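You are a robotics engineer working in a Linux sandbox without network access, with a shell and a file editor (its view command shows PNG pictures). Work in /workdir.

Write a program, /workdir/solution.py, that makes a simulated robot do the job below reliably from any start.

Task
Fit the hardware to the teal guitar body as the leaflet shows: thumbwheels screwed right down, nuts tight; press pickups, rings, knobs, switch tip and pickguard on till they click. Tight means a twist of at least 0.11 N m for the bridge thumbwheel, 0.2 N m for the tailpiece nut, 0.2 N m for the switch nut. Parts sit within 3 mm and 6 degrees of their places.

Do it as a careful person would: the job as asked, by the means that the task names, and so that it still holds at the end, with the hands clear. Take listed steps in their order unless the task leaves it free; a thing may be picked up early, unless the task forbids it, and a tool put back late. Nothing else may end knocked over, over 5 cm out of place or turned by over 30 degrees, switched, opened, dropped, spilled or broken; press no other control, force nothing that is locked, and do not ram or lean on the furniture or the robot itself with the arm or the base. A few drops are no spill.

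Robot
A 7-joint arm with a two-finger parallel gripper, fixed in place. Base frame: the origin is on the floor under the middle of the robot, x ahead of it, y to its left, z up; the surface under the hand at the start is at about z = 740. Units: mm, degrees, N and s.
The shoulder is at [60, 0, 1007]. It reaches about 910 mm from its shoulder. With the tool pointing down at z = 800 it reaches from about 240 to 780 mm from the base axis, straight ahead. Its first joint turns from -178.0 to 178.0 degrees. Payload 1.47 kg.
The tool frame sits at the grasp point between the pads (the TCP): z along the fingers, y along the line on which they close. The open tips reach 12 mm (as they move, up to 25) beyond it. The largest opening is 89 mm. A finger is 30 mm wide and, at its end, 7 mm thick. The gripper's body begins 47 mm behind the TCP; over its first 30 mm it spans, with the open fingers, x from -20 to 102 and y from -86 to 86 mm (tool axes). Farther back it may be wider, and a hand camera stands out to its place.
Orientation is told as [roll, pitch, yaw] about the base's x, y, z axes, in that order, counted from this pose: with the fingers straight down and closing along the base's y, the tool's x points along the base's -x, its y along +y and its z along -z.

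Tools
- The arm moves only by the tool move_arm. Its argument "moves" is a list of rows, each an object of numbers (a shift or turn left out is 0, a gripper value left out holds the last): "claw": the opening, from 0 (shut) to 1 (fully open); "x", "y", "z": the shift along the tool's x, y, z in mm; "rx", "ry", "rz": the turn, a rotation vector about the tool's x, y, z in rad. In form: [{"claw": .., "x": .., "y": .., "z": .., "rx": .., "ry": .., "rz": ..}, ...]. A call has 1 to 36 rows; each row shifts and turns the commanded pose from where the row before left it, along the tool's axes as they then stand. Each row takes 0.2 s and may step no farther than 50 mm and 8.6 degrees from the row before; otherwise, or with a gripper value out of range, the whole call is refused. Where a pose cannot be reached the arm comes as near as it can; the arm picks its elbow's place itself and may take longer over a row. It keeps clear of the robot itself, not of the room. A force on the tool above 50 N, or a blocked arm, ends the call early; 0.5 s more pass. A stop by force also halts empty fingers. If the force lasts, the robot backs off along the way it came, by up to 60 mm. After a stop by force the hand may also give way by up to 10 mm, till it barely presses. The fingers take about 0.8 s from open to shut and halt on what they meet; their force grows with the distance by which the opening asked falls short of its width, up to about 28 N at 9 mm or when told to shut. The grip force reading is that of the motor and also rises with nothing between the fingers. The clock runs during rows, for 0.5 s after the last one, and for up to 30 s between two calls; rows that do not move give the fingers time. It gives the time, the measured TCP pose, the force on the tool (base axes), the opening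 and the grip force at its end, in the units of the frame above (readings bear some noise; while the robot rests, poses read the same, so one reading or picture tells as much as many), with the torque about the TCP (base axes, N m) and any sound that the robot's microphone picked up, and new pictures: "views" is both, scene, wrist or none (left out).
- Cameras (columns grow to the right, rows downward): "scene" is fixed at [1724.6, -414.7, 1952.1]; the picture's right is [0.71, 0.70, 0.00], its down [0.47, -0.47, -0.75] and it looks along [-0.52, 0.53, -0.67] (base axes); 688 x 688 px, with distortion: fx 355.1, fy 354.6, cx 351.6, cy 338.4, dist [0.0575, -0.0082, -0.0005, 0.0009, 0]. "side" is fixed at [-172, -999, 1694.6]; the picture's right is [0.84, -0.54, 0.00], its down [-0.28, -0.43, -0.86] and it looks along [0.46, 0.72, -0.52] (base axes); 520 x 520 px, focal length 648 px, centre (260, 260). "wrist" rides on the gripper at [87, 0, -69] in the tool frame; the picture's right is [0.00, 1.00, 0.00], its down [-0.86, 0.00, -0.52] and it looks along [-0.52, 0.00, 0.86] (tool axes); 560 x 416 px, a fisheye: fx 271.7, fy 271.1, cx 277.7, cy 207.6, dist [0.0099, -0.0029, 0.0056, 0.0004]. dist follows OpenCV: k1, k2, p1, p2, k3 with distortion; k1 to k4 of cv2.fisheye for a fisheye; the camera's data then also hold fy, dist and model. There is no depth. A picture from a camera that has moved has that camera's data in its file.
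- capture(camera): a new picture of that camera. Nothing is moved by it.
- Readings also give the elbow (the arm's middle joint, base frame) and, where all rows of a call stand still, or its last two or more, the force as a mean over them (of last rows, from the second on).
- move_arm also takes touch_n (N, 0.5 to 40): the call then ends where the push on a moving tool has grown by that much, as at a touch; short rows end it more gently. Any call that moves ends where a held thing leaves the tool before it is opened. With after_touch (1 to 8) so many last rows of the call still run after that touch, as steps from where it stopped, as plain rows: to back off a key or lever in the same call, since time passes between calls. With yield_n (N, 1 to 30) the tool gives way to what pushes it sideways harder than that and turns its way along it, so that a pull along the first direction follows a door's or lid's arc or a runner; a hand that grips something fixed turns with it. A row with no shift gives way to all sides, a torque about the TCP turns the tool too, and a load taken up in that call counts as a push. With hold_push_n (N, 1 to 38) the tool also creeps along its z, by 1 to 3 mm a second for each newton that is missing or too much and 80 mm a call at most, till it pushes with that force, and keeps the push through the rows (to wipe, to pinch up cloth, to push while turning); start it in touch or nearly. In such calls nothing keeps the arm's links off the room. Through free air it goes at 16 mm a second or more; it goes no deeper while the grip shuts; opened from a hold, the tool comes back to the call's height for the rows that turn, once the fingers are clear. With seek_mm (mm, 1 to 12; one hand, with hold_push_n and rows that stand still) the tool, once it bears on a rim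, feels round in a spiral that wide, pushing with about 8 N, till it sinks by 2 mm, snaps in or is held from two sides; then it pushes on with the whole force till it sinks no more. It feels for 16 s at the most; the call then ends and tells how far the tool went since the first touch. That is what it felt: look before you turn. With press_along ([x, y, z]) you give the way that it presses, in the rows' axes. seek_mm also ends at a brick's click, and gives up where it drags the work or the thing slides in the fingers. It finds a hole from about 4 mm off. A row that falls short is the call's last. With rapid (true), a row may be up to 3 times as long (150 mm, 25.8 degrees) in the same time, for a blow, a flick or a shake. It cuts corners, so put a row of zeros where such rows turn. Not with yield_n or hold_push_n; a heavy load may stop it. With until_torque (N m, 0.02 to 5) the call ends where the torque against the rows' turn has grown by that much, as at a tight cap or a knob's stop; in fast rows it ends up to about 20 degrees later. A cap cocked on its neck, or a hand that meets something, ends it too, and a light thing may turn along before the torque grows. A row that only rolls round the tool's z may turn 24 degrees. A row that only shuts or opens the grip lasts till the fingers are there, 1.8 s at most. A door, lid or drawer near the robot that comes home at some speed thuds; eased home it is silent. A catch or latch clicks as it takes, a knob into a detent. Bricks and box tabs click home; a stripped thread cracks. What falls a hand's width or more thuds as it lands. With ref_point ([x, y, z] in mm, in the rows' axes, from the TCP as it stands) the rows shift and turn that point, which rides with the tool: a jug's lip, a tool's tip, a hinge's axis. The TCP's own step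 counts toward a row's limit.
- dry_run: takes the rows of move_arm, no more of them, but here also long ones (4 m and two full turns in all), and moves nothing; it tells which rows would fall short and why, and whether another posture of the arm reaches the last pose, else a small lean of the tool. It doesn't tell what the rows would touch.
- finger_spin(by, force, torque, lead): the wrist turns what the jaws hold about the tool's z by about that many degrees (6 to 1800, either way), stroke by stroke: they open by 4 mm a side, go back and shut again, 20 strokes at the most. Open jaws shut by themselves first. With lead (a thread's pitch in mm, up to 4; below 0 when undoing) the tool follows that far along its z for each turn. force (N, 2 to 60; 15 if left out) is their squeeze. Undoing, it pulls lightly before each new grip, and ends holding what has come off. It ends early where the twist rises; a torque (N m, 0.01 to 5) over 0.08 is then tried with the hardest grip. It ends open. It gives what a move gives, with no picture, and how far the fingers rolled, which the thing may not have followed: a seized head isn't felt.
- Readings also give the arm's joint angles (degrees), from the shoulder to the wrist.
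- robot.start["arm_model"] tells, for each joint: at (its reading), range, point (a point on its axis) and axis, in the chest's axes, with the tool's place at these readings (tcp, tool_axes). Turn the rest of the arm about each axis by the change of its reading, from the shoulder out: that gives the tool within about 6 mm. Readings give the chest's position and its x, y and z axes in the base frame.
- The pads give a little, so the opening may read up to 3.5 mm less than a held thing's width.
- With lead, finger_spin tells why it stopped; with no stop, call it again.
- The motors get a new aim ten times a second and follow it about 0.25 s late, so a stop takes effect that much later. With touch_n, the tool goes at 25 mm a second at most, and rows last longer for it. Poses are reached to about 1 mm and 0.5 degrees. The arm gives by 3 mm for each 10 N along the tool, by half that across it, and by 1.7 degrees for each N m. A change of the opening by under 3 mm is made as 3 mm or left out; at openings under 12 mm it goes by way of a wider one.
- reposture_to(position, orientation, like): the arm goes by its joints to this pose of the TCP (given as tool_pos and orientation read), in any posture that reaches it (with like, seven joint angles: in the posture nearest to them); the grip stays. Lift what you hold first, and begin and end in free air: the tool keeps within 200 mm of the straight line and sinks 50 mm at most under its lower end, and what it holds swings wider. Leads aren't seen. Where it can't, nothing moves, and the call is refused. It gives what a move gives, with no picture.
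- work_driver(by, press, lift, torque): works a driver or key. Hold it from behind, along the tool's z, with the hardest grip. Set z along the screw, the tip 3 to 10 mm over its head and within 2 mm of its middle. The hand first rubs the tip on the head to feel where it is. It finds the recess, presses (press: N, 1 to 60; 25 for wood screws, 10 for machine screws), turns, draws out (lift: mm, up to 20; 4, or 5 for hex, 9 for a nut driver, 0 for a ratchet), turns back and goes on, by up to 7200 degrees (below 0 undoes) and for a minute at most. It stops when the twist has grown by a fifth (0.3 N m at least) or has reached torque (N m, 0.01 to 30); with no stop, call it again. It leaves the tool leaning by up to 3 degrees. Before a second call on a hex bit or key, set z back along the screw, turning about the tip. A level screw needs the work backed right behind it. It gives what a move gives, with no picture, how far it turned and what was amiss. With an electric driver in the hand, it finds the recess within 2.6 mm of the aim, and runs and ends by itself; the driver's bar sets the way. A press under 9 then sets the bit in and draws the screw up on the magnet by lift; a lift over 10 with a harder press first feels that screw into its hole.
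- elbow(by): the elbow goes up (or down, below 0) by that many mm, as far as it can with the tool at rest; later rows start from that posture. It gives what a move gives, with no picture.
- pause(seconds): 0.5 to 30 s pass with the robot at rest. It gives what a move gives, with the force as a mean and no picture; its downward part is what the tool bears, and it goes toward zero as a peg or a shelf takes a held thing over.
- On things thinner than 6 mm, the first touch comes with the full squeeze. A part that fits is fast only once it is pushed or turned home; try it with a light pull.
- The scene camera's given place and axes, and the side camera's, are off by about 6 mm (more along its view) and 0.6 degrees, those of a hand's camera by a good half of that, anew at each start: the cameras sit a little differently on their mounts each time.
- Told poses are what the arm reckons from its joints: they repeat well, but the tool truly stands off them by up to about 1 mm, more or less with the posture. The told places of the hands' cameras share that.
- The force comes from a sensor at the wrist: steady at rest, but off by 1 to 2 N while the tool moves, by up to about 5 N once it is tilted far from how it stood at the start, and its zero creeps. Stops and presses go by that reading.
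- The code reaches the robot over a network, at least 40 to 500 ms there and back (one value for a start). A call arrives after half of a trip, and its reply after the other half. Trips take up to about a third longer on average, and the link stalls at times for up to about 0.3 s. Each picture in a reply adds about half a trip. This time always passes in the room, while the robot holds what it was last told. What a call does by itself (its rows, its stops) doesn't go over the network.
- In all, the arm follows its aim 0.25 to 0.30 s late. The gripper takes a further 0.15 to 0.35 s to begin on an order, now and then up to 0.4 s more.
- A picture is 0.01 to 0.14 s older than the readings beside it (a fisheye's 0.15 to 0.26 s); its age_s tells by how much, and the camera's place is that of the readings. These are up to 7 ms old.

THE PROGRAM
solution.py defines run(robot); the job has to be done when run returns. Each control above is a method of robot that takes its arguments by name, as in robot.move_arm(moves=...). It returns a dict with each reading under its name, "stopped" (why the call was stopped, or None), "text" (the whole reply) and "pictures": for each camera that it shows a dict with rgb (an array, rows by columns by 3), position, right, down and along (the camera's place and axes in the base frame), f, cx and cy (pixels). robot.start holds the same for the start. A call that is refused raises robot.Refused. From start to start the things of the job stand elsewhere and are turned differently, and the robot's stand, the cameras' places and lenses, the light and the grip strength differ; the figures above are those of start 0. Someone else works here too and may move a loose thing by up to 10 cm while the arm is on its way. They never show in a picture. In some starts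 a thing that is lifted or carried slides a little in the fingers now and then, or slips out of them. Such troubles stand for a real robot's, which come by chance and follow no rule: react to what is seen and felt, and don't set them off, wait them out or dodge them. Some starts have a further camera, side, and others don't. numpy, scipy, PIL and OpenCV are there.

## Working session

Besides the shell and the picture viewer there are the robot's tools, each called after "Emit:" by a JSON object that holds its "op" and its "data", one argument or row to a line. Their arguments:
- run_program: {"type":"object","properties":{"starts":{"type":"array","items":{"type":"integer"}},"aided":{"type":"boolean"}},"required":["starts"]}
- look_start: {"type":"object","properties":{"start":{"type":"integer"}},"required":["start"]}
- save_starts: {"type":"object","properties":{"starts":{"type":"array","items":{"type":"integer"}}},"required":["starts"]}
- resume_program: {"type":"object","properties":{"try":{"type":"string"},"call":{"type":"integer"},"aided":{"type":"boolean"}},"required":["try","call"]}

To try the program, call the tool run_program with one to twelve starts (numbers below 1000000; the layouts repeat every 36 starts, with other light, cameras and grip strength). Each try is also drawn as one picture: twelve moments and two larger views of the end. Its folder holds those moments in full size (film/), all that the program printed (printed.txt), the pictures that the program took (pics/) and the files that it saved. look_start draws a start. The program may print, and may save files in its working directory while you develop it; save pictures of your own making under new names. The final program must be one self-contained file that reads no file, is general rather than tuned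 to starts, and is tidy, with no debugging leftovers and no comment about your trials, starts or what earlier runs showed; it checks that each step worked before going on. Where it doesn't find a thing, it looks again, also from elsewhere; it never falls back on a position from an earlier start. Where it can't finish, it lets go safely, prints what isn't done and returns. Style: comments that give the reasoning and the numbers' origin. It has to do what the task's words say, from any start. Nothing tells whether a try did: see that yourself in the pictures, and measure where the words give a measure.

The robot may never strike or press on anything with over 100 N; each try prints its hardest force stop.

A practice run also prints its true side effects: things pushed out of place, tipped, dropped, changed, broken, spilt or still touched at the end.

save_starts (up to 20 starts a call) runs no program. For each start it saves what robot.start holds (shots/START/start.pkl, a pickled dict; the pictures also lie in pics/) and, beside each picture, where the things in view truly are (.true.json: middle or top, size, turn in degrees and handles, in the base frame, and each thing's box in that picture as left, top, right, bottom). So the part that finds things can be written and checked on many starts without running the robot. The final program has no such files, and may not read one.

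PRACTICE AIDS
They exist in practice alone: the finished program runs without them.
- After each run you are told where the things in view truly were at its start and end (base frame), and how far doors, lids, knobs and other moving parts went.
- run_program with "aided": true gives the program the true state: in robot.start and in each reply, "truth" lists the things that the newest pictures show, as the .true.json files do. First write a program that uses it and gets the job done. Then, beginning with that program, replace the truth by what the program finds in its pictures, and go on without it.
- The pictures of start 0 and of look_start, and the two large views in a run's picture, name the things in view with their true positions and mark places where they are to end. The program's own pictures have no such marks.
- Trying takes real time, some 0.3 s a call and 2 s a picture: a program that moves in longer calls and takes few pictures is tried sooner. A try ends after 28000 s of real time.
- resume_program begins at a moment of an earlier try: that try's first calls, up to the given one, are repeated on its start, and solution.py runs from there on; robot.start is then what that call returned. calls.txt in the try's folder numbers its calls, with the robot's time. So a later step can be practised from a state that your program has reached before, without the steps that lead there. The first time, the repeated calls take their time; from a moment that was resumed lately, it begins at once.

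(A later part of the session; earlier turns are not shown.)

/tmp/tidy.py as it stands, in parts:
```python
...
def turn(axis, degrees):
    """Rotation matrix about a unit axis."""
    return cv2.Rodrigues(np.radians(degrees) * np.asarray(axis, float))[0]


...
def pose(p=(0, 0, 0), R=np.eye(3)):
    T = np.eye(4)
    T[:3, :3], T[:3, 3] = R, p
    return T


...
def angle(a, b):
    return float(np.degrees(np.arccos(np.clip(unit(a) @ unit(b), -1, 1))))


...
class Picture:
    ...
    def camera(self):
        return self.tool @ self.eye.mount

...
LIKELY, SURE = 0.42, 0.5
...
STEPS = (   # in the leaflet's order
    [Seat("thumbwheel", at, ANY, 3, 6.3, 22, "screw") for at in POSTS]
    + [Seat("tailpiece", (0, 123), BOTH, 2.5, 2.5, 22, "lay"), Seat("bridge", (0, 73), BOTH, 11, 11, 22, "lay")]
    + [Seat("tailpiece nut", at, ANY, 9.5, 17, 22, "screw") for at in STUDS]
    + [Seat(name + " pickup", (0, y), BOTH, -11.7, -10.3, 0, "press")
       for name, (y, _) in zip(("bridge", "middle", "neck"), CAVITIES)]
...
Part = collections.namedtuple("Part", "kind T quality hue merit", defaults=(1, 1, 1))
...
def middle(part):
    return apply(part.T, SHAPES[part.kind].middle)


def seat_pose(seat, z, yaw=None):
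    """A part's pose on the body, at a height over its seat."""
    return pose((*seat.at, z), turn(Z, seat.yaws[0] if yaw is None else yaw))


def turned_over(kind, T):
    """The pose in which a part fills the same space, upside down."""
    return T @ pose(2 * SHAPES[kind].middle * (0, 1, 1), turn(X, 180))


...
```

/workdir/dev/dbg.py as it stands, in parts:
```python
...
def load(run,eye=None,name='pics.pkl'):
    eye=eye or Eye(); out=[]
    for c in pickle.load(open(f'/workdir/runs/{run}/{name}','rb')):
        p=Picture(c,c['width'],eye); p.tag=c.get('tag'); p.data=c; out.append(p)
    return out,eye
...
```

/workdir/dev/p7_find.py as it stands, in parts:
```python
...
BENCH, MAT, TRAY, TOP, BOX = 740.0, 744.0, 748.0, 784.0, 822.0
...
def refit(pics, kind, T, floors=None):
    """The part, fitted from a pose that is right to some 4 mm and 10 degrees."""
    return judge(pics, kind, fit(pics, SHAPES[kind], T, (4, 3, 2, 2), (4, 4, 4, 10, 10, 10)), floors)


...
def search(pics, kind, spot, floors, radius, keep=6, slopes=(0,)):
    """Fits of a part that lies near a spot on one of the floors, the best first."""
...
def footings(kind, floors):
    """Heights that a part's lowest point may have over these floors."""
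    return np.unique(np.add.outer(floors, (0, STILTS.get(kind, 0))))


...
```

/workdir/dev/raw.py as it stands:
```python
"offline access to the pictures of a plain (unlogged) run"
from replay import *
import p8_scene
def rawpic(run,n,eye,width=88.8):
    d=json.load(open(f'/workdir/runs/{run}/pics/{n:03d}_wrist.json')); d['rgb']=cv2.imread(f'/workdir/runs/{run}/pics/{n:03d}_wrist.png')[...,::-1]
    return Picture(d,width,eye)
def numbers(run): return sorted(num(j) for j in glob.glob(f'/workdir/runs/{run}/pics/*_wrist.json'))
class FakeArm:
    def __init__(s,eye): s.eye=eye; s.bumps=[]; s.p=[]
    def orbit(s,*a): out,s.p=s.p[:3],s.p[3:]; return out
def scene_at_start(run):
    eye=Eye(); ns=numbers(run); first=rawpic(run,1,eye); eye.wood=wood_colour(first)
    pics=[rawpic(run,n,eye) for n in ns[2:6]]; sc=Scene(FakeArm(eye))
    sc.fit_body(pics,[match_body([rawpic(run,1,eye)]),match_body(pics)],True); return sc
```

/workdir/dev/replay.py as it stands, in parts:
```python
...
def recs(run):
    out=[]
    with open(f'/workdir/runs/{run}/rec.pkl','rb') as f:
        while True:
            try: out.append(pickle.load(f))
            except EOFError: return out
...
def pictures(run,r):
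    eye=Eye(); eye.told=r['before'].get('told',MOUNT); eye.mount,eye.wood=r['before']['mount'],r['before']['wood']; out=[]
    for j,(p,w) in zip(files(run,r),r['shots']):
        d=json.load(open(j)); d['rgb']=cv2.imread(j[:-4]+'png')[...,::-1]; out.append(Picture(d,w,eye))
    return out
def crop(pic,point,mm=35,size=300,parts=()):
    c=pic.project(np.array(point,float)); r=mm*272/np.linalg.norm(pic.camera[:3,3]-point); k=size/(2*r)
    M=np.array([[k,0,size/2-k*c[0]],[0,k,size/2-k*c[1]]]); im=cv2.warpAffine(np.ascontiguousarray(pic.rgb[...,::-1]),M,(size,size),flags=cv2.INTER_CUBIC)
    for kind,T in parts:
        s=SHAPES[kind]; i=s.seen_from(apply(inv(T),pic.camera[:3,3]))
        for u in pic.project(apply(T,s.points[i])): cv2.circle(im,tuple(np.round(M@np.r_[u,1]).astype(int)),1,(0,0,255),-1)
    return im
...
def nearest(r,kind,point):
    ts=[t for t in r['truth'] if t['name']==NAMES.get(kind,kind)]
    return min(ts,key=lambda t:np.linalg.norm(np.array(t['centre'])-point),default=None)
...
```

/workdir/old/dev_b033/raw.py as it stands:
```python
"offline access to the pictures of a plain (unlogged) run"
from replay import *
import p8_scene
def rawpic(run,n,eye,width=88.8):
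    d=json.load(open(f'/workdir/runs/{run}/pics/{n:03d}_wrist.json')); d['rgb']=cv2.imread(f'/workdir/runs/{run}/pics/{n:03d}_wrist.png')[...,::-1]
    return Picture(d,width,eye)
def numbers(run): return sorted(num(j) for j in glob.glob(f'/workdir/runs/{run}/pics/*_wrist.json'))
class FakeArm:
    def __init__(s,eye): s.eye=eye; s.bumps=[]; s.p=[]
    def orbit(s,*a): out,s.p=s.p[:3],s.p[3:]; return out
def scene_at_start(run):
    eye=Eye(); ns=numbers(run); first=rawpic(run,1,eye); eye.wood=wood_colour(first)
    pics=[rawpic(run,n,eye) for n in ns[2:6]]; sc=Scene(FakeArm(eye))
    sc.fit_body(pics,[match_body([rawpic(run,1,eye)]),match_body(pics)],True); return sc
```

```bash
cd /workdir; cat > /tmp/a.py <<'E'
import cv2,numpy as np
def sheet(items,name,cols=6,box=(120,260,210,350),z=2):
    T=[]
    for run,n in items:
        im=cv2.imread(f'/workdir/runs/{run}/pics/{n:03d}_wrist.png')
        t=cv2.resize(im[box[0]:box[1],box[2]:box[3]],None,fx=z,fy=z,interpolation=cv2.INTER_CUBIC); t=np.clip(t.astype(float)*1.3,0,255).astype(np.uint8); cv2.putText(t,f'{run[-4:]} {n}',(5,20),0,0.6,(0,255,255),2); T.append(t)
    while len(T)%cols: T.append(0*T[0])
    cv2.imwrite(f'/workdir/v/{name}.png',np.vstack([np.hstack(T[i:i+cols]) for i in range(0,len(T),cols)]))
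r='034_start2059'
sheet([(r,n) for n in (413,415,417,447,449,451,490,492,494)],'s',cols=3,box=(130,270,205,345),z=3)
E
python /tmp/a.py; ls runs/034_start2061/pics | grep png | sed 's/_wrist.png//' | tr '\n' ' ' | cut -c1-900; echo; ls runs/033_start2040/pics | grep png | sed 's/_wrist.png//' | tr '\n' ' ' | cut -c1-900
```

```text
000_scene.png 000_side.png 000 001 004 007 009 011 016 018 021 024 027 029 033 035 038 041 044 046 050 053 055 059 061 064 068 070 073 080 087 090 092 098 100 1013 1015 1017 1023 102 1035 1054 1056 1058 1064 1075 1097 1099 1101 1107 110 1130 1132 1134 1140 1150 1169 1171 1173 1179 1191 121 151 153 155 159 161 163 166 168 170 174 176 178 181 183 185 189 191 193 197 199 202 208 220 252 254 256 262 274 287 289 291 295 297 299 306 328 330 332 335 337 339 342 344 346 350 352 354 357 359 361 364 366 368 373 375 377 383 394 407 409 411 415 417 419 426 437 475 477 479 494 496 498 503 505 507 513 524 563 565 567 574 585 616 618 620 627 647 649 651 657 669 700 702 704 710 722 754 756 758 764 776 807 809 811 817 829 865 867 869 875 888 899 901 903 907 909 911 917 927 944 946 948 963 966 968 972 974 976 982 993 

000_scene.png 000_side.png 000 001 004 007 009 011 015 017 020 023 026 028 032 034 037 040 043 045 049 051 054 058 060 063 067 069 072 079 093 1006 1025 1027 1029 1035 1046 1065 1067 1069 1075 1092 1094 1096 1099 1101 1103 1106 1108 1110 1113 1115 1117 1120 1122 1124 1127 1129 1131 1135 1137 1139 1145 1164 1166 1168 1175 1197 1199 1201 1207 1217 1237 1239 1241 1247 124 1259 126 129 135 159 161 163 169 181 211 213 215 221 233 246 248 250 254 256 258 265 276 288 290 292 296 298 301 307 318 359 361 363 379 381 383 387 389 391 397 408 447 449 451 458 469 507 509 511 517 537 539 541 547 558 589 591 593 599 610 643 645 647 653 661 693 695 697 703 714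 716 719 722 724 726 729 731 733 736 738 740 743 745 747 750 752 754 757 759 761 766 768 770 777 788 818 820 822 828 841 852 854 856 860 862 864 870 890 892 894 900 910 945 948 950 956 967 987 989 991 997 
```

View /workdir/v/s.png

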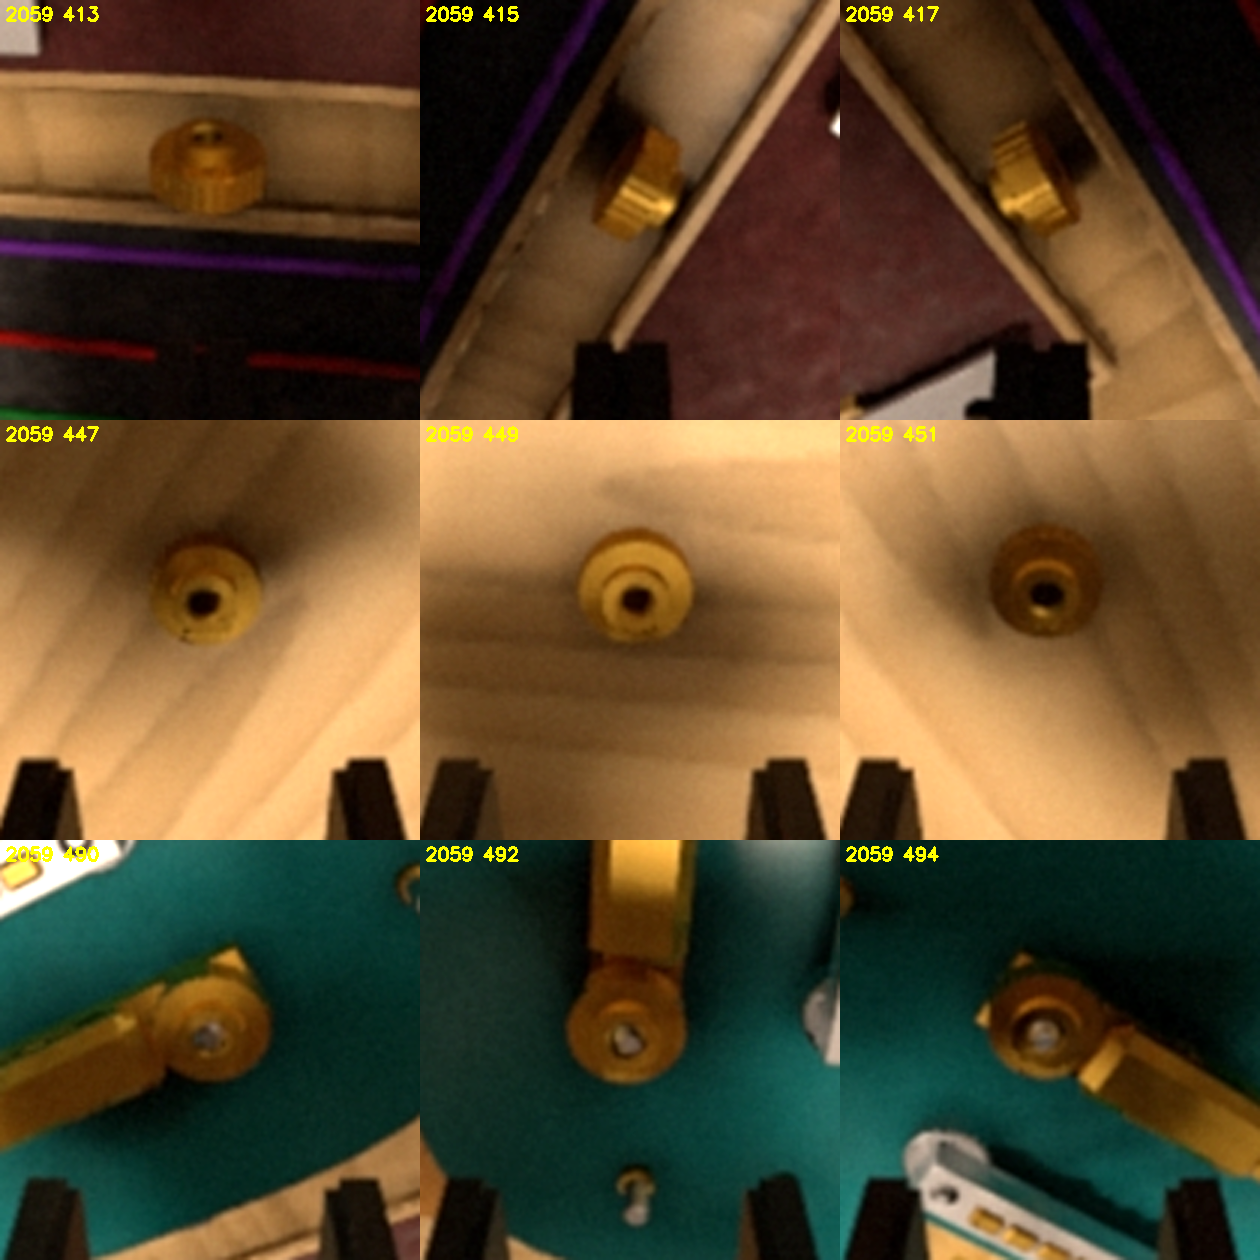

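```bash
cd /workdir; cat dev/replay.py | head -70; cat dev/evclose.py | head -50; cat dev/ed.py; cat dev/build.py
```

```text
"offline access to recorded surveys and close looks"
from harness import *
import json, glob
@functools.lru_cache(4)
def index(run):
    f=f'/workdir/runs/{run}/index.pkl'
    if os.path.exists(f): return pickle.load(open(f,'rb'))
    ix={}
    for j in sorted(glob.glob(f'/workdir/runs/{run}/pics/*_wrist.json'),key=lambda s:int(os.path.basename(s).split('_')[0])):
        d=json.load(open(j)); ix.setdefault(tuple(np.round(d['position'],1)),[]).append(j)
    pickle.dump(ix,open(f,'wb')); return ix
@functools.lru_cache(3)
def recs(run):
    out=[]
    with open(f'/workdir/runs/{run}/rec.pkl','rb') as f:
        while True:
            try: out.append(pickle.load(f))
            except EOFError: return out
def num(j): return int(os.path.basename(j).split('_')[0])
def files(run,r):
    ix=index(run); c=[ix[tuple(np.round(p,1))] for p,w in r['shots']]
    sure=[num(x[0]) for x in c if len(x)==1]; ref=np.median(sure) if sure else r['n']
    return [min(x,key=lambda j:abs(num(j)-ref)) for x in c]
def pictures(run,r):
    eye=Eye(); eye.told=r['before'].get('told',MOUNT); eye.mount,eye.wood=r['before']['mount'],r['before']['wood']; out=[]
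    for j,(p,w) in zip(files(run,r),r['shots']):
        d=json.load(open(j)); d['rgb']=cv2.imread(j[:-4]+'png')[...,::-1]; out.append(Picture(d,w,eye))
    return out
def crop(pic,point,mm=35,size=300,parts=()):
    c=pic.project(np.array(point,float)); r=mm*272/np.linalg.norm(pic.camera[:3,3]-point); k=size/(2*r)
    M=np.array([[k,0,size/2-k*c[0]],[0,k,size/2-k*c[1]]]); im=cv2.warpAffine(np.ascontiguousarray(pic.rgb[...,::-1]),M,(size,size),flags=cv2.INTER_CUBIC)
    for kind,T in parts:
        s=SHAPES[kind]; i=s.seen_from(apply(inv(T),pic.camera[:3,3]))
        for u in pic.project(apply(T,s.points[i])): cv2.circle(im,tuple(np.round(M@np.r_[u,1]).astype(int)),1,(0,0,255),-1)
    return im
def label(im,t): cv2.putText(im,t,(3,14),0,0.45,(0,0,0),3); cv2.putText(im,t,(3,14),0,0.45,(255,255,255),1); return im
def sheet(ims,name,cols=4):
    ims=list(ims); ims+=[np.zeros_like(ims[0])]*(-len(ims)%cols)
    cv2.imwrite(f'/workdir/v/{name}.png',np.vstack([np.hstack(ims[i:i+cols]) for i in range(0,len(ims),cols)]))
def nearest(r,kind,point):
    ts=[t for t in r['truth'] if t['name']==NAMES.get(kind,kind)]
    return min(ts,key=lambda t:np.linalg.norm(np.array(t['centre'])-point),default=None)
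RUNS=[os.path.basename(d) for d in sorted(glob.glob('/workdir/runs/021_*'))]
from resurvey import *
part_no=int(sys.argv[1]); n=bad=0
for d in sorted(glob.glob('/workdir/runs/03[01]_*'))[part_no::2]:
    run=d.split('/')[-1]
    if run=='030_start1007': continue
    for r in recs(run):
        if r['what']!='close': continue
        part=Part(*r['part']); kind=part.kind
        if kind in ROUND and r['result'] is not None: continue
        pics=pictures(run,r); sc=scene_of(r,pics); out=sc.close_look(part); old=r['result'] and Part(*r['result']); n+=1
        if (out is None)!=(old is None) or out and (np.linalg.norm(middle(out)-middle(old))>1.5 or angle(out.T[:3,2],old.T[:3,2])>5):
            tr=nearest(r,kind,middle(out or part)); f=lambda p: p and '%s t%.0f q%.2f'%(middle(p).round().astype(int).tolist(),angle(p.T[:3,2],Z),p.quality)
            print(run,r['n'],kind,'old',f(old),'new',f(out),'truth',tr and brief([tr]),flush=True)
print(n,'looks')
import sys
def sub(f,a,b):
    s=open('/workdir/dev/'+f).read(); assert s.count(a)==1,(f,s.count(a),a); open('/workdir/dev/'+f,'w').write(s.replace(a,b))
"joins p1..p9 into one file"
import re,glob,sys
out=[]
for f in sorted(glob.glob('/workdir/dev/p[0-9]_*.py')):
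    lines=[l for l in open(f).read().split('\n') if not re.match(r'from p\d_\w+ import \*',l) and not l.rstrip().endswith('# dev') and not re.match(r'\s*note\(',l)]
    out.append('\n'.join(lines).strip('\n'))
s=re.sub(r'\n{4,}','\n\n\n','\n\n\n'.join(out))+'\n'
compile(s,'solution.py','exec'); open(sys.argv[1] if len(sys.argv)>1 else '/workdir/solution.py','w').write(s); print(s.count('\n'),'lines; longest',max(map(len,s.split('\n'))))
```

```bash
cd /workdir; cat > /tmp/sh.py <<'E'
import cv2,numpy as np
def sheet(items,name,cols=6,box=(120,260,210,350),z=2):
    T=[]
    for run,n in items:
        im=cv2.imread(f'/workdir/runs/{run}/pics/{n:03d}_wrist.png')
        t=cv2.resize(im[box[0]:box[1],box[2]:box[3]],None,fx=z,fy=z,interpolation=cv2.INTER_CUBIC); t=np.clip(t.astype(float)*1.3,0,255).astype(np.uint8); cv2.putText(t,f'{run[-4:]} {n}',(5,20),0,0.6,(0,255,255),2); T.append(t)
    while len(T)%cols: T.append(0*T[0])
    cv2.imwrite(f'/workdir/v/{name}.png',np.vstack([np.hstack(T[i:i+cols]) for i in range(0,len(T),cols)]))
E
cd /tmp; python - <<'E'
from sh import *
sheet([('034_start2061',n) for n in (475,477,479)]+[('033_start2040',n) for n in (359,361,363)],'s',cols=3,box=(130,270,205,345),z=3)
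E
```

```text
(no output)
```

View /workdir/v/s.png

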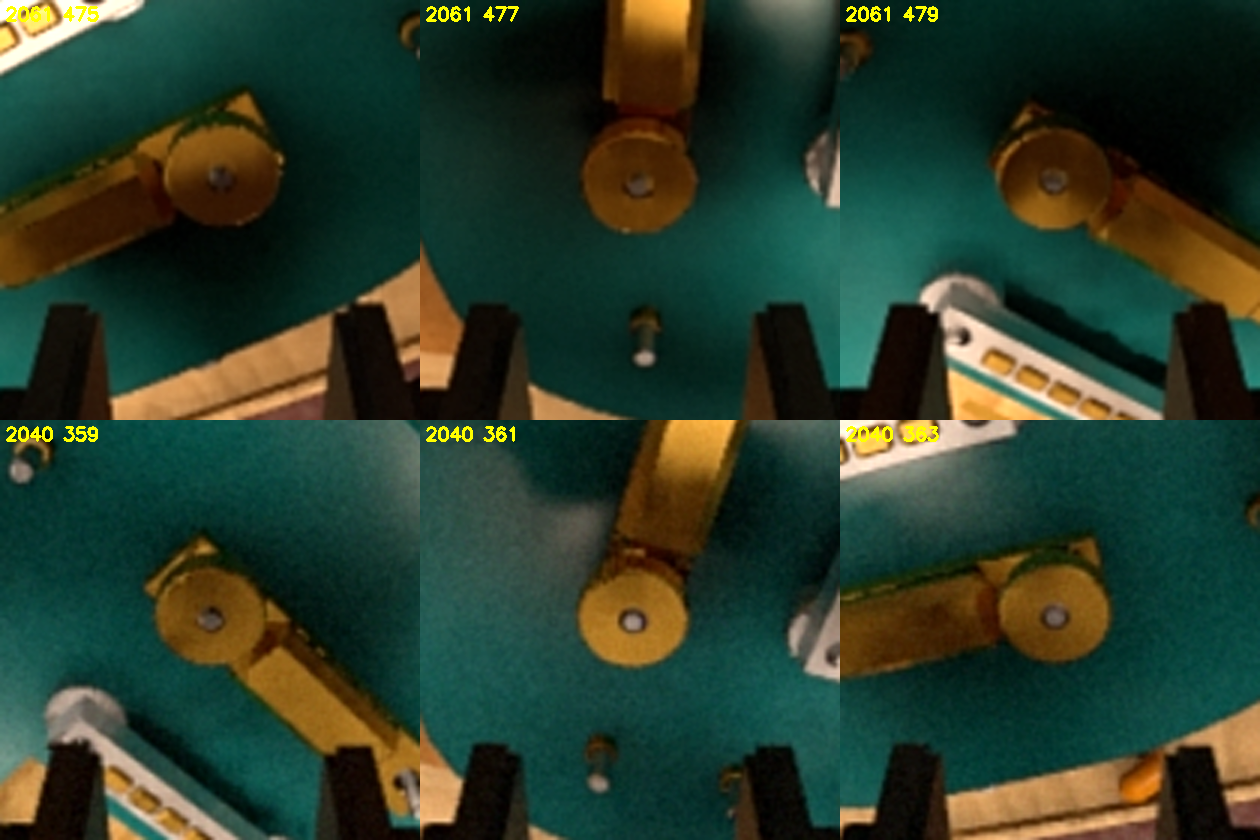

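```bash
cd /workdir/dev; cat > /tmp/a.py <<'E'
from raw import *
run='034_start2059'
sc=scene_at_start(run); eye=sc.arm.eye
kind='tailpiece nut'
def show(p): return '%s ax%s q%.2f h%.2f m%.1f'%(middle(p).round(1).tolist(),p.T[:3,2].round(2).tolist(),p.quality,p.hue,p.merit)
ims=[]
for ns,pt,w in (((413,415,417),(718,378,752),88.8),((447,449,451),None,40)):
    pics=[rawpic(run,n,eye,w) for n in ns]
    if pt is None:
        A=sum(np.eye(3)-np.outer(p.camera[:3,2],p.camera[:3,2]) for p in pics); b=sum((np.eye(3)-np.outer(p.camera[:3,2],p.camera[:3,2]))@p.camera[:3,3] for p in pics); pt=np.linalg.solve(A,b); print(pt)
    found=search(pics,kind,np.array(pt,float),footings(kind,(BENCH,MAT,TRAY)),10)
    for p in found[:20]: print(show(p))
    b=found[0]
    ims+=[crop(pic,middle(b),22,300,[(kind,b.T)]) for pic in pics]
    o=refit(pics,kind,turned_over(kind,b.T)); print('over',show(o))
    ims+=[crop(pic,middle(b),22,300,[(kind,o.T)]) for pic in pics]
    print()
sheet(ims,'s',6)
print(SURE,LIKELY,BENCH,MAT,TRAY)
E
python - < /tmp/a.py
```

```text
[718.7, 382.5, 751.9] ax[-0.01, -1.0, -0.01] q0.50 h0.78 m31.1
[718.7, 382.5, 751.9] ax[-0.01, -1.0, -0.01] q0.49 h0.78 m30.4
[718.7, 382.4, 751.8] ax[-0.01, -1.0, -0.01] q0.49 h0.77 m29.9
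[718.8, 382.4, 751.9] ax[-0.0, -1.0, -0.01] q0.49 h0.77 m29.7
[718.8, 382.4, 751.9] ax[-0.01, -1.0, -0.01] q0.49 h0.77 m29.1
[718.8, 382.4, 751.9] ax[-0.01, -1.0, -0.01] q0.48 h0.77 m28.9
[718.5, 382.5, 751.8] ax[-0.01, -1.0, -0.02] q0.47 h0.77 m27.9
[718.1, 380.2, 757.2] ax[-0.04, -1.0, 0.02] q0.38 h0.85 m19.1
[718.3, 375.9, 755.4] ax[-0.1, 0.99, 0.03] q0.38 h0.84 m19.1
[717.5, 379.9, 758.8] ax[-0.01, -0.92, 0.4] q0.38 h0.85 m18.3
[717.1, 376.0, 762.6] ax[-0.1, 0.91, -0.4] q0.35 h0.82 m15.7
[717.6, 376.1, 762.3] ax[0.15, 0.92, -0.36] q0.35 h0.78 m14.1
[714.1, 380.9, 751.0] ax[-0.09, -0.99, 0.13] q0.40 h0.75 m13.9
[718.2, 378.7, 754.1] ax[0.17, 0.1, -0.98] q0.34 h0.70 m13.2
[717.8, 378.9, 756.4] ax[0.32, 0.27, -0.91] q0.34 h0.68 m12.6
[717.2, 375.6, 752.3] ax[0.1, -0.38, 0.92] q0.36 h0.71 m11.0
[718.0, 375.9, 754.6] ax[-0.1, -0.02, 0.99] q0.37 h0.67 m10.3
[721.1, 383.0, 755.1] ax[0.04, -1.0, -0.01] q0.33 h0.77 m9.6
[718.4, 375.7, 749.0] ax[0.06, 0.72, 0.69] q0.34 h0.73 m9.1
[716.8, 377.9, 750.4] ax[-0.3, 0.16, -0.94] q0.32 h0.67 m9.0
over [719.1, 381.5, 752.5] ax[0.01, 1.0, -0.03] q0.30 h0.48 m2.5

[400.02   0.82 775.06]
[400.0, -0.6, 746.8] ax[-0.02, -0.01, -1.0] q0.63 h0.87 m80.6
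[400.0, -0.6, 746.8] ax[-0.02, -0.01, -1.0] q0.62 h0.86 m78.5
[400.0, -0.6, 746.8] ax[-0.02, -0.01, -1.0] q0.62 h0.85 m76.7
[400.0, -0.6, 746.8] ax[-0.02, -0.01, -1.0] q0.62 h0.85 m76.5
[399.9, -0.6, 746.9] ax[0.01, -0.01, -1.0] q0.61 h0.86 m76.4
[400.0, -0.6, 746.8] ax[-0.02, -0.01, -1.0] q0.63 h0.85 m76.4
[400.2, -0.6, 747.4] ax[-0.1, -0.04, -0.99] q0.55 h0.86 m62.4
[400.6, -0.3, 747.1] ax[-0.21, -0.08, -0.98] q0.46 h0.84 m40.5
[400.2, 0.7, 746.3] ax[0.02, 0.16, -0.99] q0.44 h0.80 m32.4
[400.4, -0.9, 751.2] ax[-0.4, -0.07, -0.91] q0.39 h0.85 m26.7
[399.9, -0.7, 742.6] ax[0.03, 0.01, 1.0] q0.68 h0.83 m24.3
[399.8, 1.3, 750.5] ax[-0.29, -0.32, -0.9] q0.37 h0.83 m24.0
[398.5, -2.8, 751.6] ax[-0.03, 0.02, -1.0] q0.37 h0.81 m21.8
[401.9, -0.5, 750.1] ax[-0.18, -0.24, -0.95] q0.35 h0.85 m20.7
[399.0, -2.1, 748.6] ax[0.4, 0.24, 0.89] q0.41 h0.82 m20.3
[401.5, -0.6, 751.2] ax[1.0, -0.02, -0.0] q0.37 h0.82 m17.6
[399.2, -2.1, 748.2] ax[-0.05, 0.4, 0.91] q0.40 h0.81 m17.1
[401.3, -0.9, 749.4] ax[0.65, 0.37, 0.66] q0.35 h0.88 m14.6
[401.6, -0.6, 750.6] ax[0.76, -0.49, 0.43] q0.35 h0.82 m12.6
[400.1, -1.0, 752.2] ax[0.62, 0.64, 0.45] q0.34 h0.81 m10.3
over [399.8, -0.7, 742.7] ax[0.03, 0.01, 1.0] q0.69 h0.83 m57.4

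0.5 0.42 740.0 744.0 748.0
```

View /workdir/v/s.png

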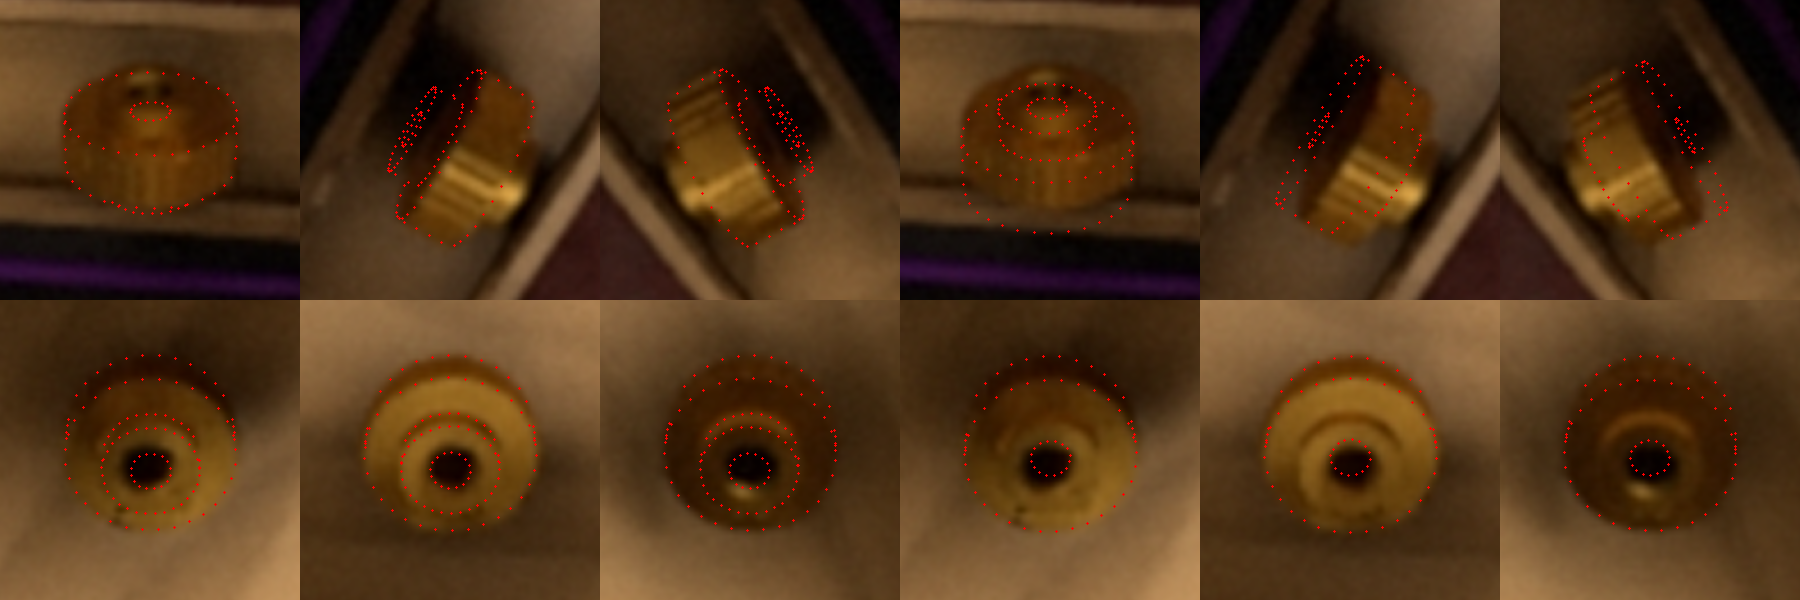

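```bash
cd /workdir/dev; cat resurvey.py | head -40; ls -d ../runs/*/rec.pkl | sed 's#../runs/##; s#_start.*##' | uniq -c | tr '\n' ' '; nproc; sed -n '366,445p' ../solution.py; df -h /workdir | tail -1
```

```text
"runs the survey again on recorded pictures"
from evs import *
class FakeArm:
    def __init__(s,pics): s.p=list(pics); s.eye=pics[0].eye; s.bumps=[]
    def orbit(s,*a): out,s.p=s.p[:3],s.p[3:]; return out
def scene_of(r,pics):
    sc=Scene(FakeArm(pics)); b=r['before']; sc.B=r.get('after',b)['B']; sc.fitted=list(b['fitted']); sc.loose=[Part(*p) for p in b['loose']]; sc.find_body=lambda:None
    return sc
def again(run,r,fresh=False):
    sc=scene_of(r,pictures(run,r)); t=time.time()
    if fresh: sc.loose=[]
    else: sc.loose=[p for p in sc.loose if p.kind!=r['kind']]
    wanted=collections.Counter(r['wanted'])
    if not fresh: wanted=collections.Counter(p.kind for p in sc.loose)+collections.Counter({r['kind']:wanted[r['kind']]})
    sc.wanted=lambda:wanted; sc.survey(r['kind'])
    return sc,time.time()-t
if __name__=='__main__':
    for c in sys.argv[1:]:
        k,n=c.split(':'); run=glob.glob('/workdir/runs/02[1-9]_start'+k)[0].split('/')[-1]; r=[r for r in recs(run) if r['what']=='survey' and r['n']==int(n)][0]
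        sc,t=again(run,r); kind=r['kind']
        print(c,kind,'%.0fs'%t,'truth',brief([t for t in r['truth'] if t['name']==NAMES.get(kind,kind)]),'||',*[f"{middle(p).round().astype(int).tolist()} t{angle(p.T[:3,2],Z):.0f} q{p.quality:.2f} h{p.hue:.2f};" for p in sc.loose if p.kind==kind],flush=True)
     12 021      12 023      12 024      12 029      12 030      12 031 2
def edge_terms(pic, shape, T, reach, others):
    """Looks for each visible edge sample of a shape across its direction, up to `reach` pixels away.

    Returns the samples, the pixels that each moves across per mm of x, y and z, how far off its edge is found,
    how clear that edge is, and the sample's weight by its length; or None if no sample shows.
    """
    eye = pic.camera[:3, 3]
    index = shape.seen_from(apply(inv(T), eye))
    points, spans = apply(T, shape.points[index]), shape.spans[index] @ T[:3, :3].T
    pixels = pic.project(points)
    keep = pic.clear(points, pixels)
    for other, where in others:
        keep[keep] = ~other.hides(apply(inv(where), points[keep]), apply(inv(where), eye))
    if not keep.any():
        return None
    points, spans, pixels = points[keep], spans[keep], pixels[keep]
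    slope = (pic.project(points[:, None] + 0.1 * np.eye(3)) - pixels[:, None]) / 0.1
    along = np.einsum("ni,nij->nj", spans, slope)
    length = np.linalg.norm(along, axis=1)
    normal = unit(along)[:, ::-1] * (1, -1)
    # A profile across the edge in half pixels, averaged along it against the grain.
    offsets = np.arange(-reach - 1.5, reach + 1.51, 0.5)
    smear = unit(along) * np.clip(length, 2, 6)[:, None]
    grid = (pixels[:, None, None] + offsets[None, :, None, None] * normal[:, None, None]
            + np.array([-0.4, 0, 0.4])[None, None, :, None] * smear[:, None, None])
    profile = sample(pic.soft, grid).mean(2)
    strength = np.linalg.norm(profile[:, 3:] - profile[:, :-3], axis=2) / 1.5
    offsets = offsets[:-3] + 0.75
    # Of its peaks a strong and near one is taken, and placed between the samples by a parabola.
    mid = strength[:, 1:-1]
    peak = (mid >= strength[:, :-2]) & (mid > strength[:, 2:])
    merit = peak * mid / (mid + 1.0) * np.exp(-0.5 * (offsets[1:-1] / (0.7 * reach)) ** 2)
    best = merit.argmax(1) + 1
    a, b, c = (strength[np.arange(len(best)), best + k] for k in (-1, 0, 1))
    miss = offsets[best] + 0.25 * np.clip((a - c) / np.minimum(a - 2 * b + c, -1e-6), -2, 2)
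    clearness = (merit.max(1) > 0) * b * b / (b * b + 0.35 ** 2)
    return points, np.einsum("nij,nj->ni", slope, normal), miss, clearness, np.minimum(length, 5) / 3


def stiffness(sigma, axes=np.eye(3)):
    """Inverse covariance of a pose that is known to sigma: mm along, and degrees about, three axes."""
    both = block_diag(axes, axes)
    return both / np.r_[sigma[:3], np.radians(sigma[3:])] ** 2 @ both.T


def fit(pics, shape, T, reaches, sigma, axes=np.eye(3), others=(), eye=None):
    """Gauss-Newton fit of a shape's pose to the edges in the pictures, with one round for each reach (pixels).

    The pose is known beforehand to sigma; `others` are (shape, pose) of things that may hide it. With an eye,
    the camera's mount is fitted as well: the robot tells it only to about 4 mm and 0.5 degrees.
    """
    prior, hold = T, stiffness(sigma, axes)
    if eye:
        hold = block_diag(hold, stiffness((4, 4, 4, 0.5, 0.5, 0.5)))
    for reach in reaches:
        terms = []
        for pic in pics:
            edges = edge_terms(pic, shape, T, reach, others)
            if edges:
                points, pull = edges[:2]
                rows = np.c_[pull, np.cross(points - T[:3, 3], pull)]
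                if eye:
                    R = pic.tool[:3, :3]
                    rows = np.c_[rows, -pull @ R, -np.cross(points - pic.camera[:3, 3], pull) @ R]
                terms.append((rows, *edges[2:]))
        if not terms:
            return Fit(T, 0.0, 0.0)
        J, miss, clearness, size = map(np.concatenate, zip(*terms))
        back = np.r_[nudge_between(T, prior), nudge_between(eye.mount, MOUNT) if eye else ()]
        step = np.zeros(J.shape[1])
        for scale in (0.6, 0.45, 0.3, 0.3):
            # Edges that don't agree with the rest count less and less.
            w = clearness * size / (1 + ((miss - J @ step) / (scale * reach)) ** 2) ** 2
            step = np.linalg.solve((J.T * w) @ J + hold, (J.T * w) @ miss + hold @ back)
        T = nudged(T, step[:6])
        if eye:
            eye.mount = nudged(eye.mount, step[6:])
    quality = (clearness * size * np.exp(-0.5 * ((miss - J @ step) / 0.8) ** 2)).sum() / size.sum()
    return Fit(T, quality, (quality - 0.25) * size.sum())

/dev/vda        252G   15G   67G  18% /
```

```bash
cd /workdir/dev; cat > evnut.py <<'E'
from resurvey import *
kind='tailpiece nut'; ims=[]; rows=[]
F=pose((0,0,17.6),turn(X,180))
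for d in sorted(glob.glob('/workdir/runs/0*/rec.pkl'))[int(sys.argv[1])::2]:
    run=d.split('/')[-2]
    for r in recs(run):
        if r['what']!='close' or r['part'][0]!=kind or r['result'] is None: continue
        try: pics=pictures(run,r)
        except Exception as e: print(run,'skip',repr(e)[:50]); continue
        res=Part(*r['result']); a=refit(pics,kind,res.T); b=refit(pics,kind,a.T@F)
        tr=nearest(r,kind,middle(res)); err=[np.linalg.norm(np.array(tr['centre'])-middle(p)) if tr else -1 for p in (a,b)]
        rows.append((run,r['n'],angle(a.T[:3,2],Z),a.quality,b.quality,a.merit,b.merit,a.merit/a.hue**2,b.merit/b.hue**2,*err))
pickle.dump(rows,open(f'/tmp/nut{sys.argv[1]}.pkl','wb'))
E
time (python evnut.py 0 & python evnut.py 1; wait)
python - <<'E'
import pickle,numpy as np
rows=pickle.load(open('/tmp/nut0.pkl','rb'))+pickle.load(open('/tmp/nut1.pkl','rb'))
print(len(rows))
for lo,hi in ((0,30),(30,60),(60,120),(120,181)):
    R=[r for r in rows if lo<=r[2]<hi]; print('tilt',lo,hi,len(R))
    R.sort(key=lambda r:-r[6]/r[5])
    for r in R[:10]: print('  %s %d t%.0f q %.2f/%.2f m %.0f/%.0f ev %.0f/%.0f err %.1f/%.1f'%r)
E
```

```text
198
tilt 0 30 150
  021_start501 568 t6 q 0.66/0.46 m 16/16 ev 74/57 err 0.8/4.7
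  030_start1001 555 t11 q 0.72/0.51 m 42/42 ev 84/69 err 1.4/4.6
  030_start1039 508 t3 q 0.67/0.46 m 26/24 ev 77/59 err 1.4/4.7
  024_start563 320 t1 q 0.74/0.51 m 49/44 ev 88/70 err 0.8/4.3
  030_start1001 504 t12 q 0.70/0.50 m 20/18 ev 81/66 err 1.2/4.6
  030_start1001 412 t14 q 0.71/0.52 m 31/28 ev 84/72 err 1.0/4.7
  021_start497 1850 t12 q 0.69/0.50 m 53/47 ev 80/67 err 0.8/3.7
  030_start1034 297 t17 q 0.65/0.46 m 59/52 ev 73/58 err 0.7/5.0
  021_start501 637 t3 q 0.73/0.48 m 37/33 ev 86/62 err 0.8/4.8
  021_start488 973 t2 q 0.65/0.45 m 45/38 ev 74/56 err 0.3/4.6
tilt 30 60 6
  021_start488 944 t46 q 0.58/0.45 m 39/33 ev 62/51 err 1.2/4.5
  024_start558 302 t49 q 0.67/0.47 m 31/23 ev 77/52 err 0.6/3.5
  021_start470 656 t55 q 0.59/0.44 m 56/40 ev 65/48 err 0.6/5.0
  024_start560 272 t54 q 0.67/0.48 m 43/27 ev 77/58 err 0.5/3.8
  030_start1038 441 t44 q 0.65/0.43 m 50/29 ev 74/46 err 0.8/4.2
  031_start1019 355 t32 q 0.68/0.43 m 49/26 ev 81/46 err 1.2/5.3
tilt 60 120 18
  021_start469 2732 t91 q 0.59/0.52 m 25/18 ev 65/49 err 0.8/4.2
  021_start475 812 t89 q 0.63/0.53 m 47/32 ev 76/56 err 1.5/4.5
  021_start475 974 t89 q 0.65/0.53 m 49/31 ev 75/51 err 0.8/4.2
  031_start1051 302 t89 q 0.60/0.51 m 49/32 ev 72/51 err 1.6/4.3
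  023_start550 717 t91 q 0.55/0.50 m 31/19 ev 61/49 err 0.6/4.0
  021_start488 873 t90 q 0.54/0.51 m 24/14 ev 53/48 err 0.5/4.3
  031_start1051 381 t90 q 0.60/0.48 m 49/29 ev 75/48 err 0.8/3.8
  021_start501 538 t88 q 0.65/0.53 m 55/32 ev 81/56 err 0.9/4.5
  031_start1051 331 t91 q 0.60/0.48 m 34/19 ev 68/42 err 0.8/3.3
  021_start471 2222 t90 q 0.66/0.53 m 55/30 ev 86/57 err 0.7/3.6
tilt 120 181 24
  021_start501 507 t154 q 0.69/0.77 m 42/35 ev 109/85 err 1.5/3.3
  021_start471 2026 t157 q 0.63/0.69 m 34/27 ev 97/75 err 0.9/3.7
  030_start1039 448 t178 q 0.64/0.71 m 80/64 ev 108/86 err 1.8/3.4
  023_start550 819 t176 q 0.60/0.69 m 85/67 ev 99/82 err 1.9/2.4
  021_start478 1909 t179 q 0.58/0.63 m 36/27 ev 76/58 err 1.2/3.3
  021_start478 2062 t178 q 0.58/0.64 m 36/27 ev 76/59 err 1.2/3.6
  023_start550 686 t179 q 0.59/0.58 m 13/10 ev 93/61 err -1.0/-1.0
  021_start478 1960 t179 q 0.59/0.63 m 36/27 ev 77/58 err 1.2/3.4
  021_start475 1116 t179 q 0.64/0.66 m 82/61 ev 110/77 err 1.8/2.6
  021_start478 2011 t179 q 0.56/0.62 m 48/35 ev 72/57 err 1.3/3.4
real	0m14.532s
user	0m20.751s
sys	0m1.752s
```

```bash
cd /workdir/dev; python - <<'E'
import pickle,numpy as np
rows=pickle.load(open('/tmp/nut0.pkl','rb'))+pickle.load(open('/tmp/nut1.pkl','rb'))
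rows.sort(key=lambda r:r[7]-r[8])
for r in rows[:8]: print('  %s %d t%.0f q %.2f/%.2f m %.0f/%.0f ev %.0f/%.0f err %.1f/%.1f'%r)
E
cat > /tmp/a.py <<'E'
from raw import *
run='034_start2059'
sc=scene_at_start(run); eye=sc.arm.eye
kind='tailpiece nut'; F=pose((0,0,17.6),turn(X,180))
def show(p): return '%s ax%s q%.2f h%.2f m%.1f ev%.1f'%(middle(p).round(1).tolist(),p.T[:3,2].round(2).tolist(),p.quality,p.hue,p.merit,p.merit/p.hue**2)
for ns,pt,w in (((413,415,417),(718,378,752),88.8),((447,449,451),(400,0,746),40)):
    pics=[rawpic(run,n,eye,w) for n in ns]
    b=search(pics,kind,np.array(pt,float),footings(kind,(BENCH,MAT,TRAY)),10)[0]
    a=refit(pics,kind,b.T); o=refit(pics,kind,b.T@F); print(show(a)); print(show(o)); print(show(refit(pics,kind,o.T@F))); print()
pics=[rawpic(run,n,eye,33) for n in (490,492,494)]
seat=[s for s in STEPS if s.kind==kind][0]
for z in (5,9.5,12):
    a=refit(pics,kind,sc.B@seat_pose(seat,z)); o=refit(pics,kind,a.T@F); print(show(a)); print(show(o))
E
python - < /tmp/a.py; grep -n "def right_way_up" -B2 -A14 p7_find.py; grep -n "turned_over" p*.py
```

```text
  021_start488 873 t90 q 0.54/0.51 m 24/14 ev 53/48 err 0.5/4.3
  021_start488 944 t46 q 0.58/0.45 m 39/33 ev 62/51 err 1.2/4.5
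  030_start1001 412 t14 q 0.71/0.52 m 31/28 ev 84/72 err 1.0/4.7
  023_start550 717 t91 q 0.55/0.50 m 31/19 ev 61/49 err 0.6/4.0
  030_start1001 433 t14 q 0.74/0.53 m 39/30 ev 89/77 err 1.0/4.3
  021_start497 1850 t12 q 0.69/0.50 m 53/47 ev 80/67 err 0.8/3.7
  030_start1001 555 t11 q 0.72/0.51 m 42/42 ev 84/69 err 1.4/4.6
  021_start488 903 t6 q 0.57/0.41 m 29/19 ev 60/45 err 0.4/4.5
[718.7, 382.5, 751.9] ax[-0.01, -1.0, -0.01] q0.49 h0.78 m30.1 ev49.6
[718.7, 378.0, 751.9] ax[0.01, 1.0, 0.02] q0.62 h0.75 m43.0 ev75.7
[718.7, 382.5, 751.9] ax[-0.01, -1.0, -0.01] q0.48 h0.78 m29.6 ev49.1

[400.0, -0.6, 746.8] ax[-0.02, -0.01, -1.0] q0.62 h0.87 m79.8 ev105.9
[399.9, -0.7, 742.6] ax[0.03, 0.01, 1.0] q0.69 h0.83 m57.5 ev82.9
[400.0, -0.6, 746.8] ax[-0.02, -0.01, -1.0] q0.63 h0.87 m80.2 ev106.6

[622.5, 49.5, 797.1] ax[-0.0, 0.05, 1.0] q0.57 h0.65 m26.4 ev63.2
[622.4, 49.8, 801.4] ax[0.01, -0.03, -1.0] q0.50 h0.65 m31.4 ev74.1
[622.5, 49.6, 797.2] ax[-0.0, 0.06, 1.0] q0.56 h0.65 m25.3 ev60.7
[622.4, 49.8, 801.5] ax[0.01, -0.04, -1.0] q0.50 h0.65 m31.4 ev74.2
[622.8, 49.3, 802.3] ax[0.22, 0.04, 0.97] q0.36 h0.69 m10.7 ev22.5
[623.8, 49.5, 804.7] ax[-0.35, -0.05, -0.94] q0.40 h0.70 m19.9 ev40.3
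125-
126-
127:def right_way_up(pics, kind, T):
128-    """Of the two poses in which a pickup or ring fills the same space, the one whose top bears the marks.
129-
130-    A face that no picture shows gets a contrast just between that of a bare face and a marked one.
131-    """
132-    def marked(U):
133-        if kind == "ring":
134-            return np.median(list(screw_heads(pics, U)) or 0.23)
135-        return max(poles(pics, kind, U), default=0.5 if kind == "bridge pickup" else 0.07)
136-
137-    note("marks", marked(T), marked(turned_over(kind, T)))
138-    return max((T, turned_over(kind, T)), key=marked)
139-
140-
141-def footings(kind, floors):
p4_parts.py:124:def turned_over(kind, T):
p7_find.py:137:    note("marks", marked(T), marked(turned_over(kind, T)))
p7_find.py:138:    return max((T, turned_over(kind, T)), key=marked)
p8_scene.py:240:            return best._replace(T=max((best.T, turned_over(kind, best.T)), key=lambda T: T[:3, 2] @ part.T[:3, 2]))
p9_job.py:382:        self.scene.loose.insert(0, Part(seat.kind, turned_over(seat.kind, T) if seat.kind in TWO_FACED else T))
```

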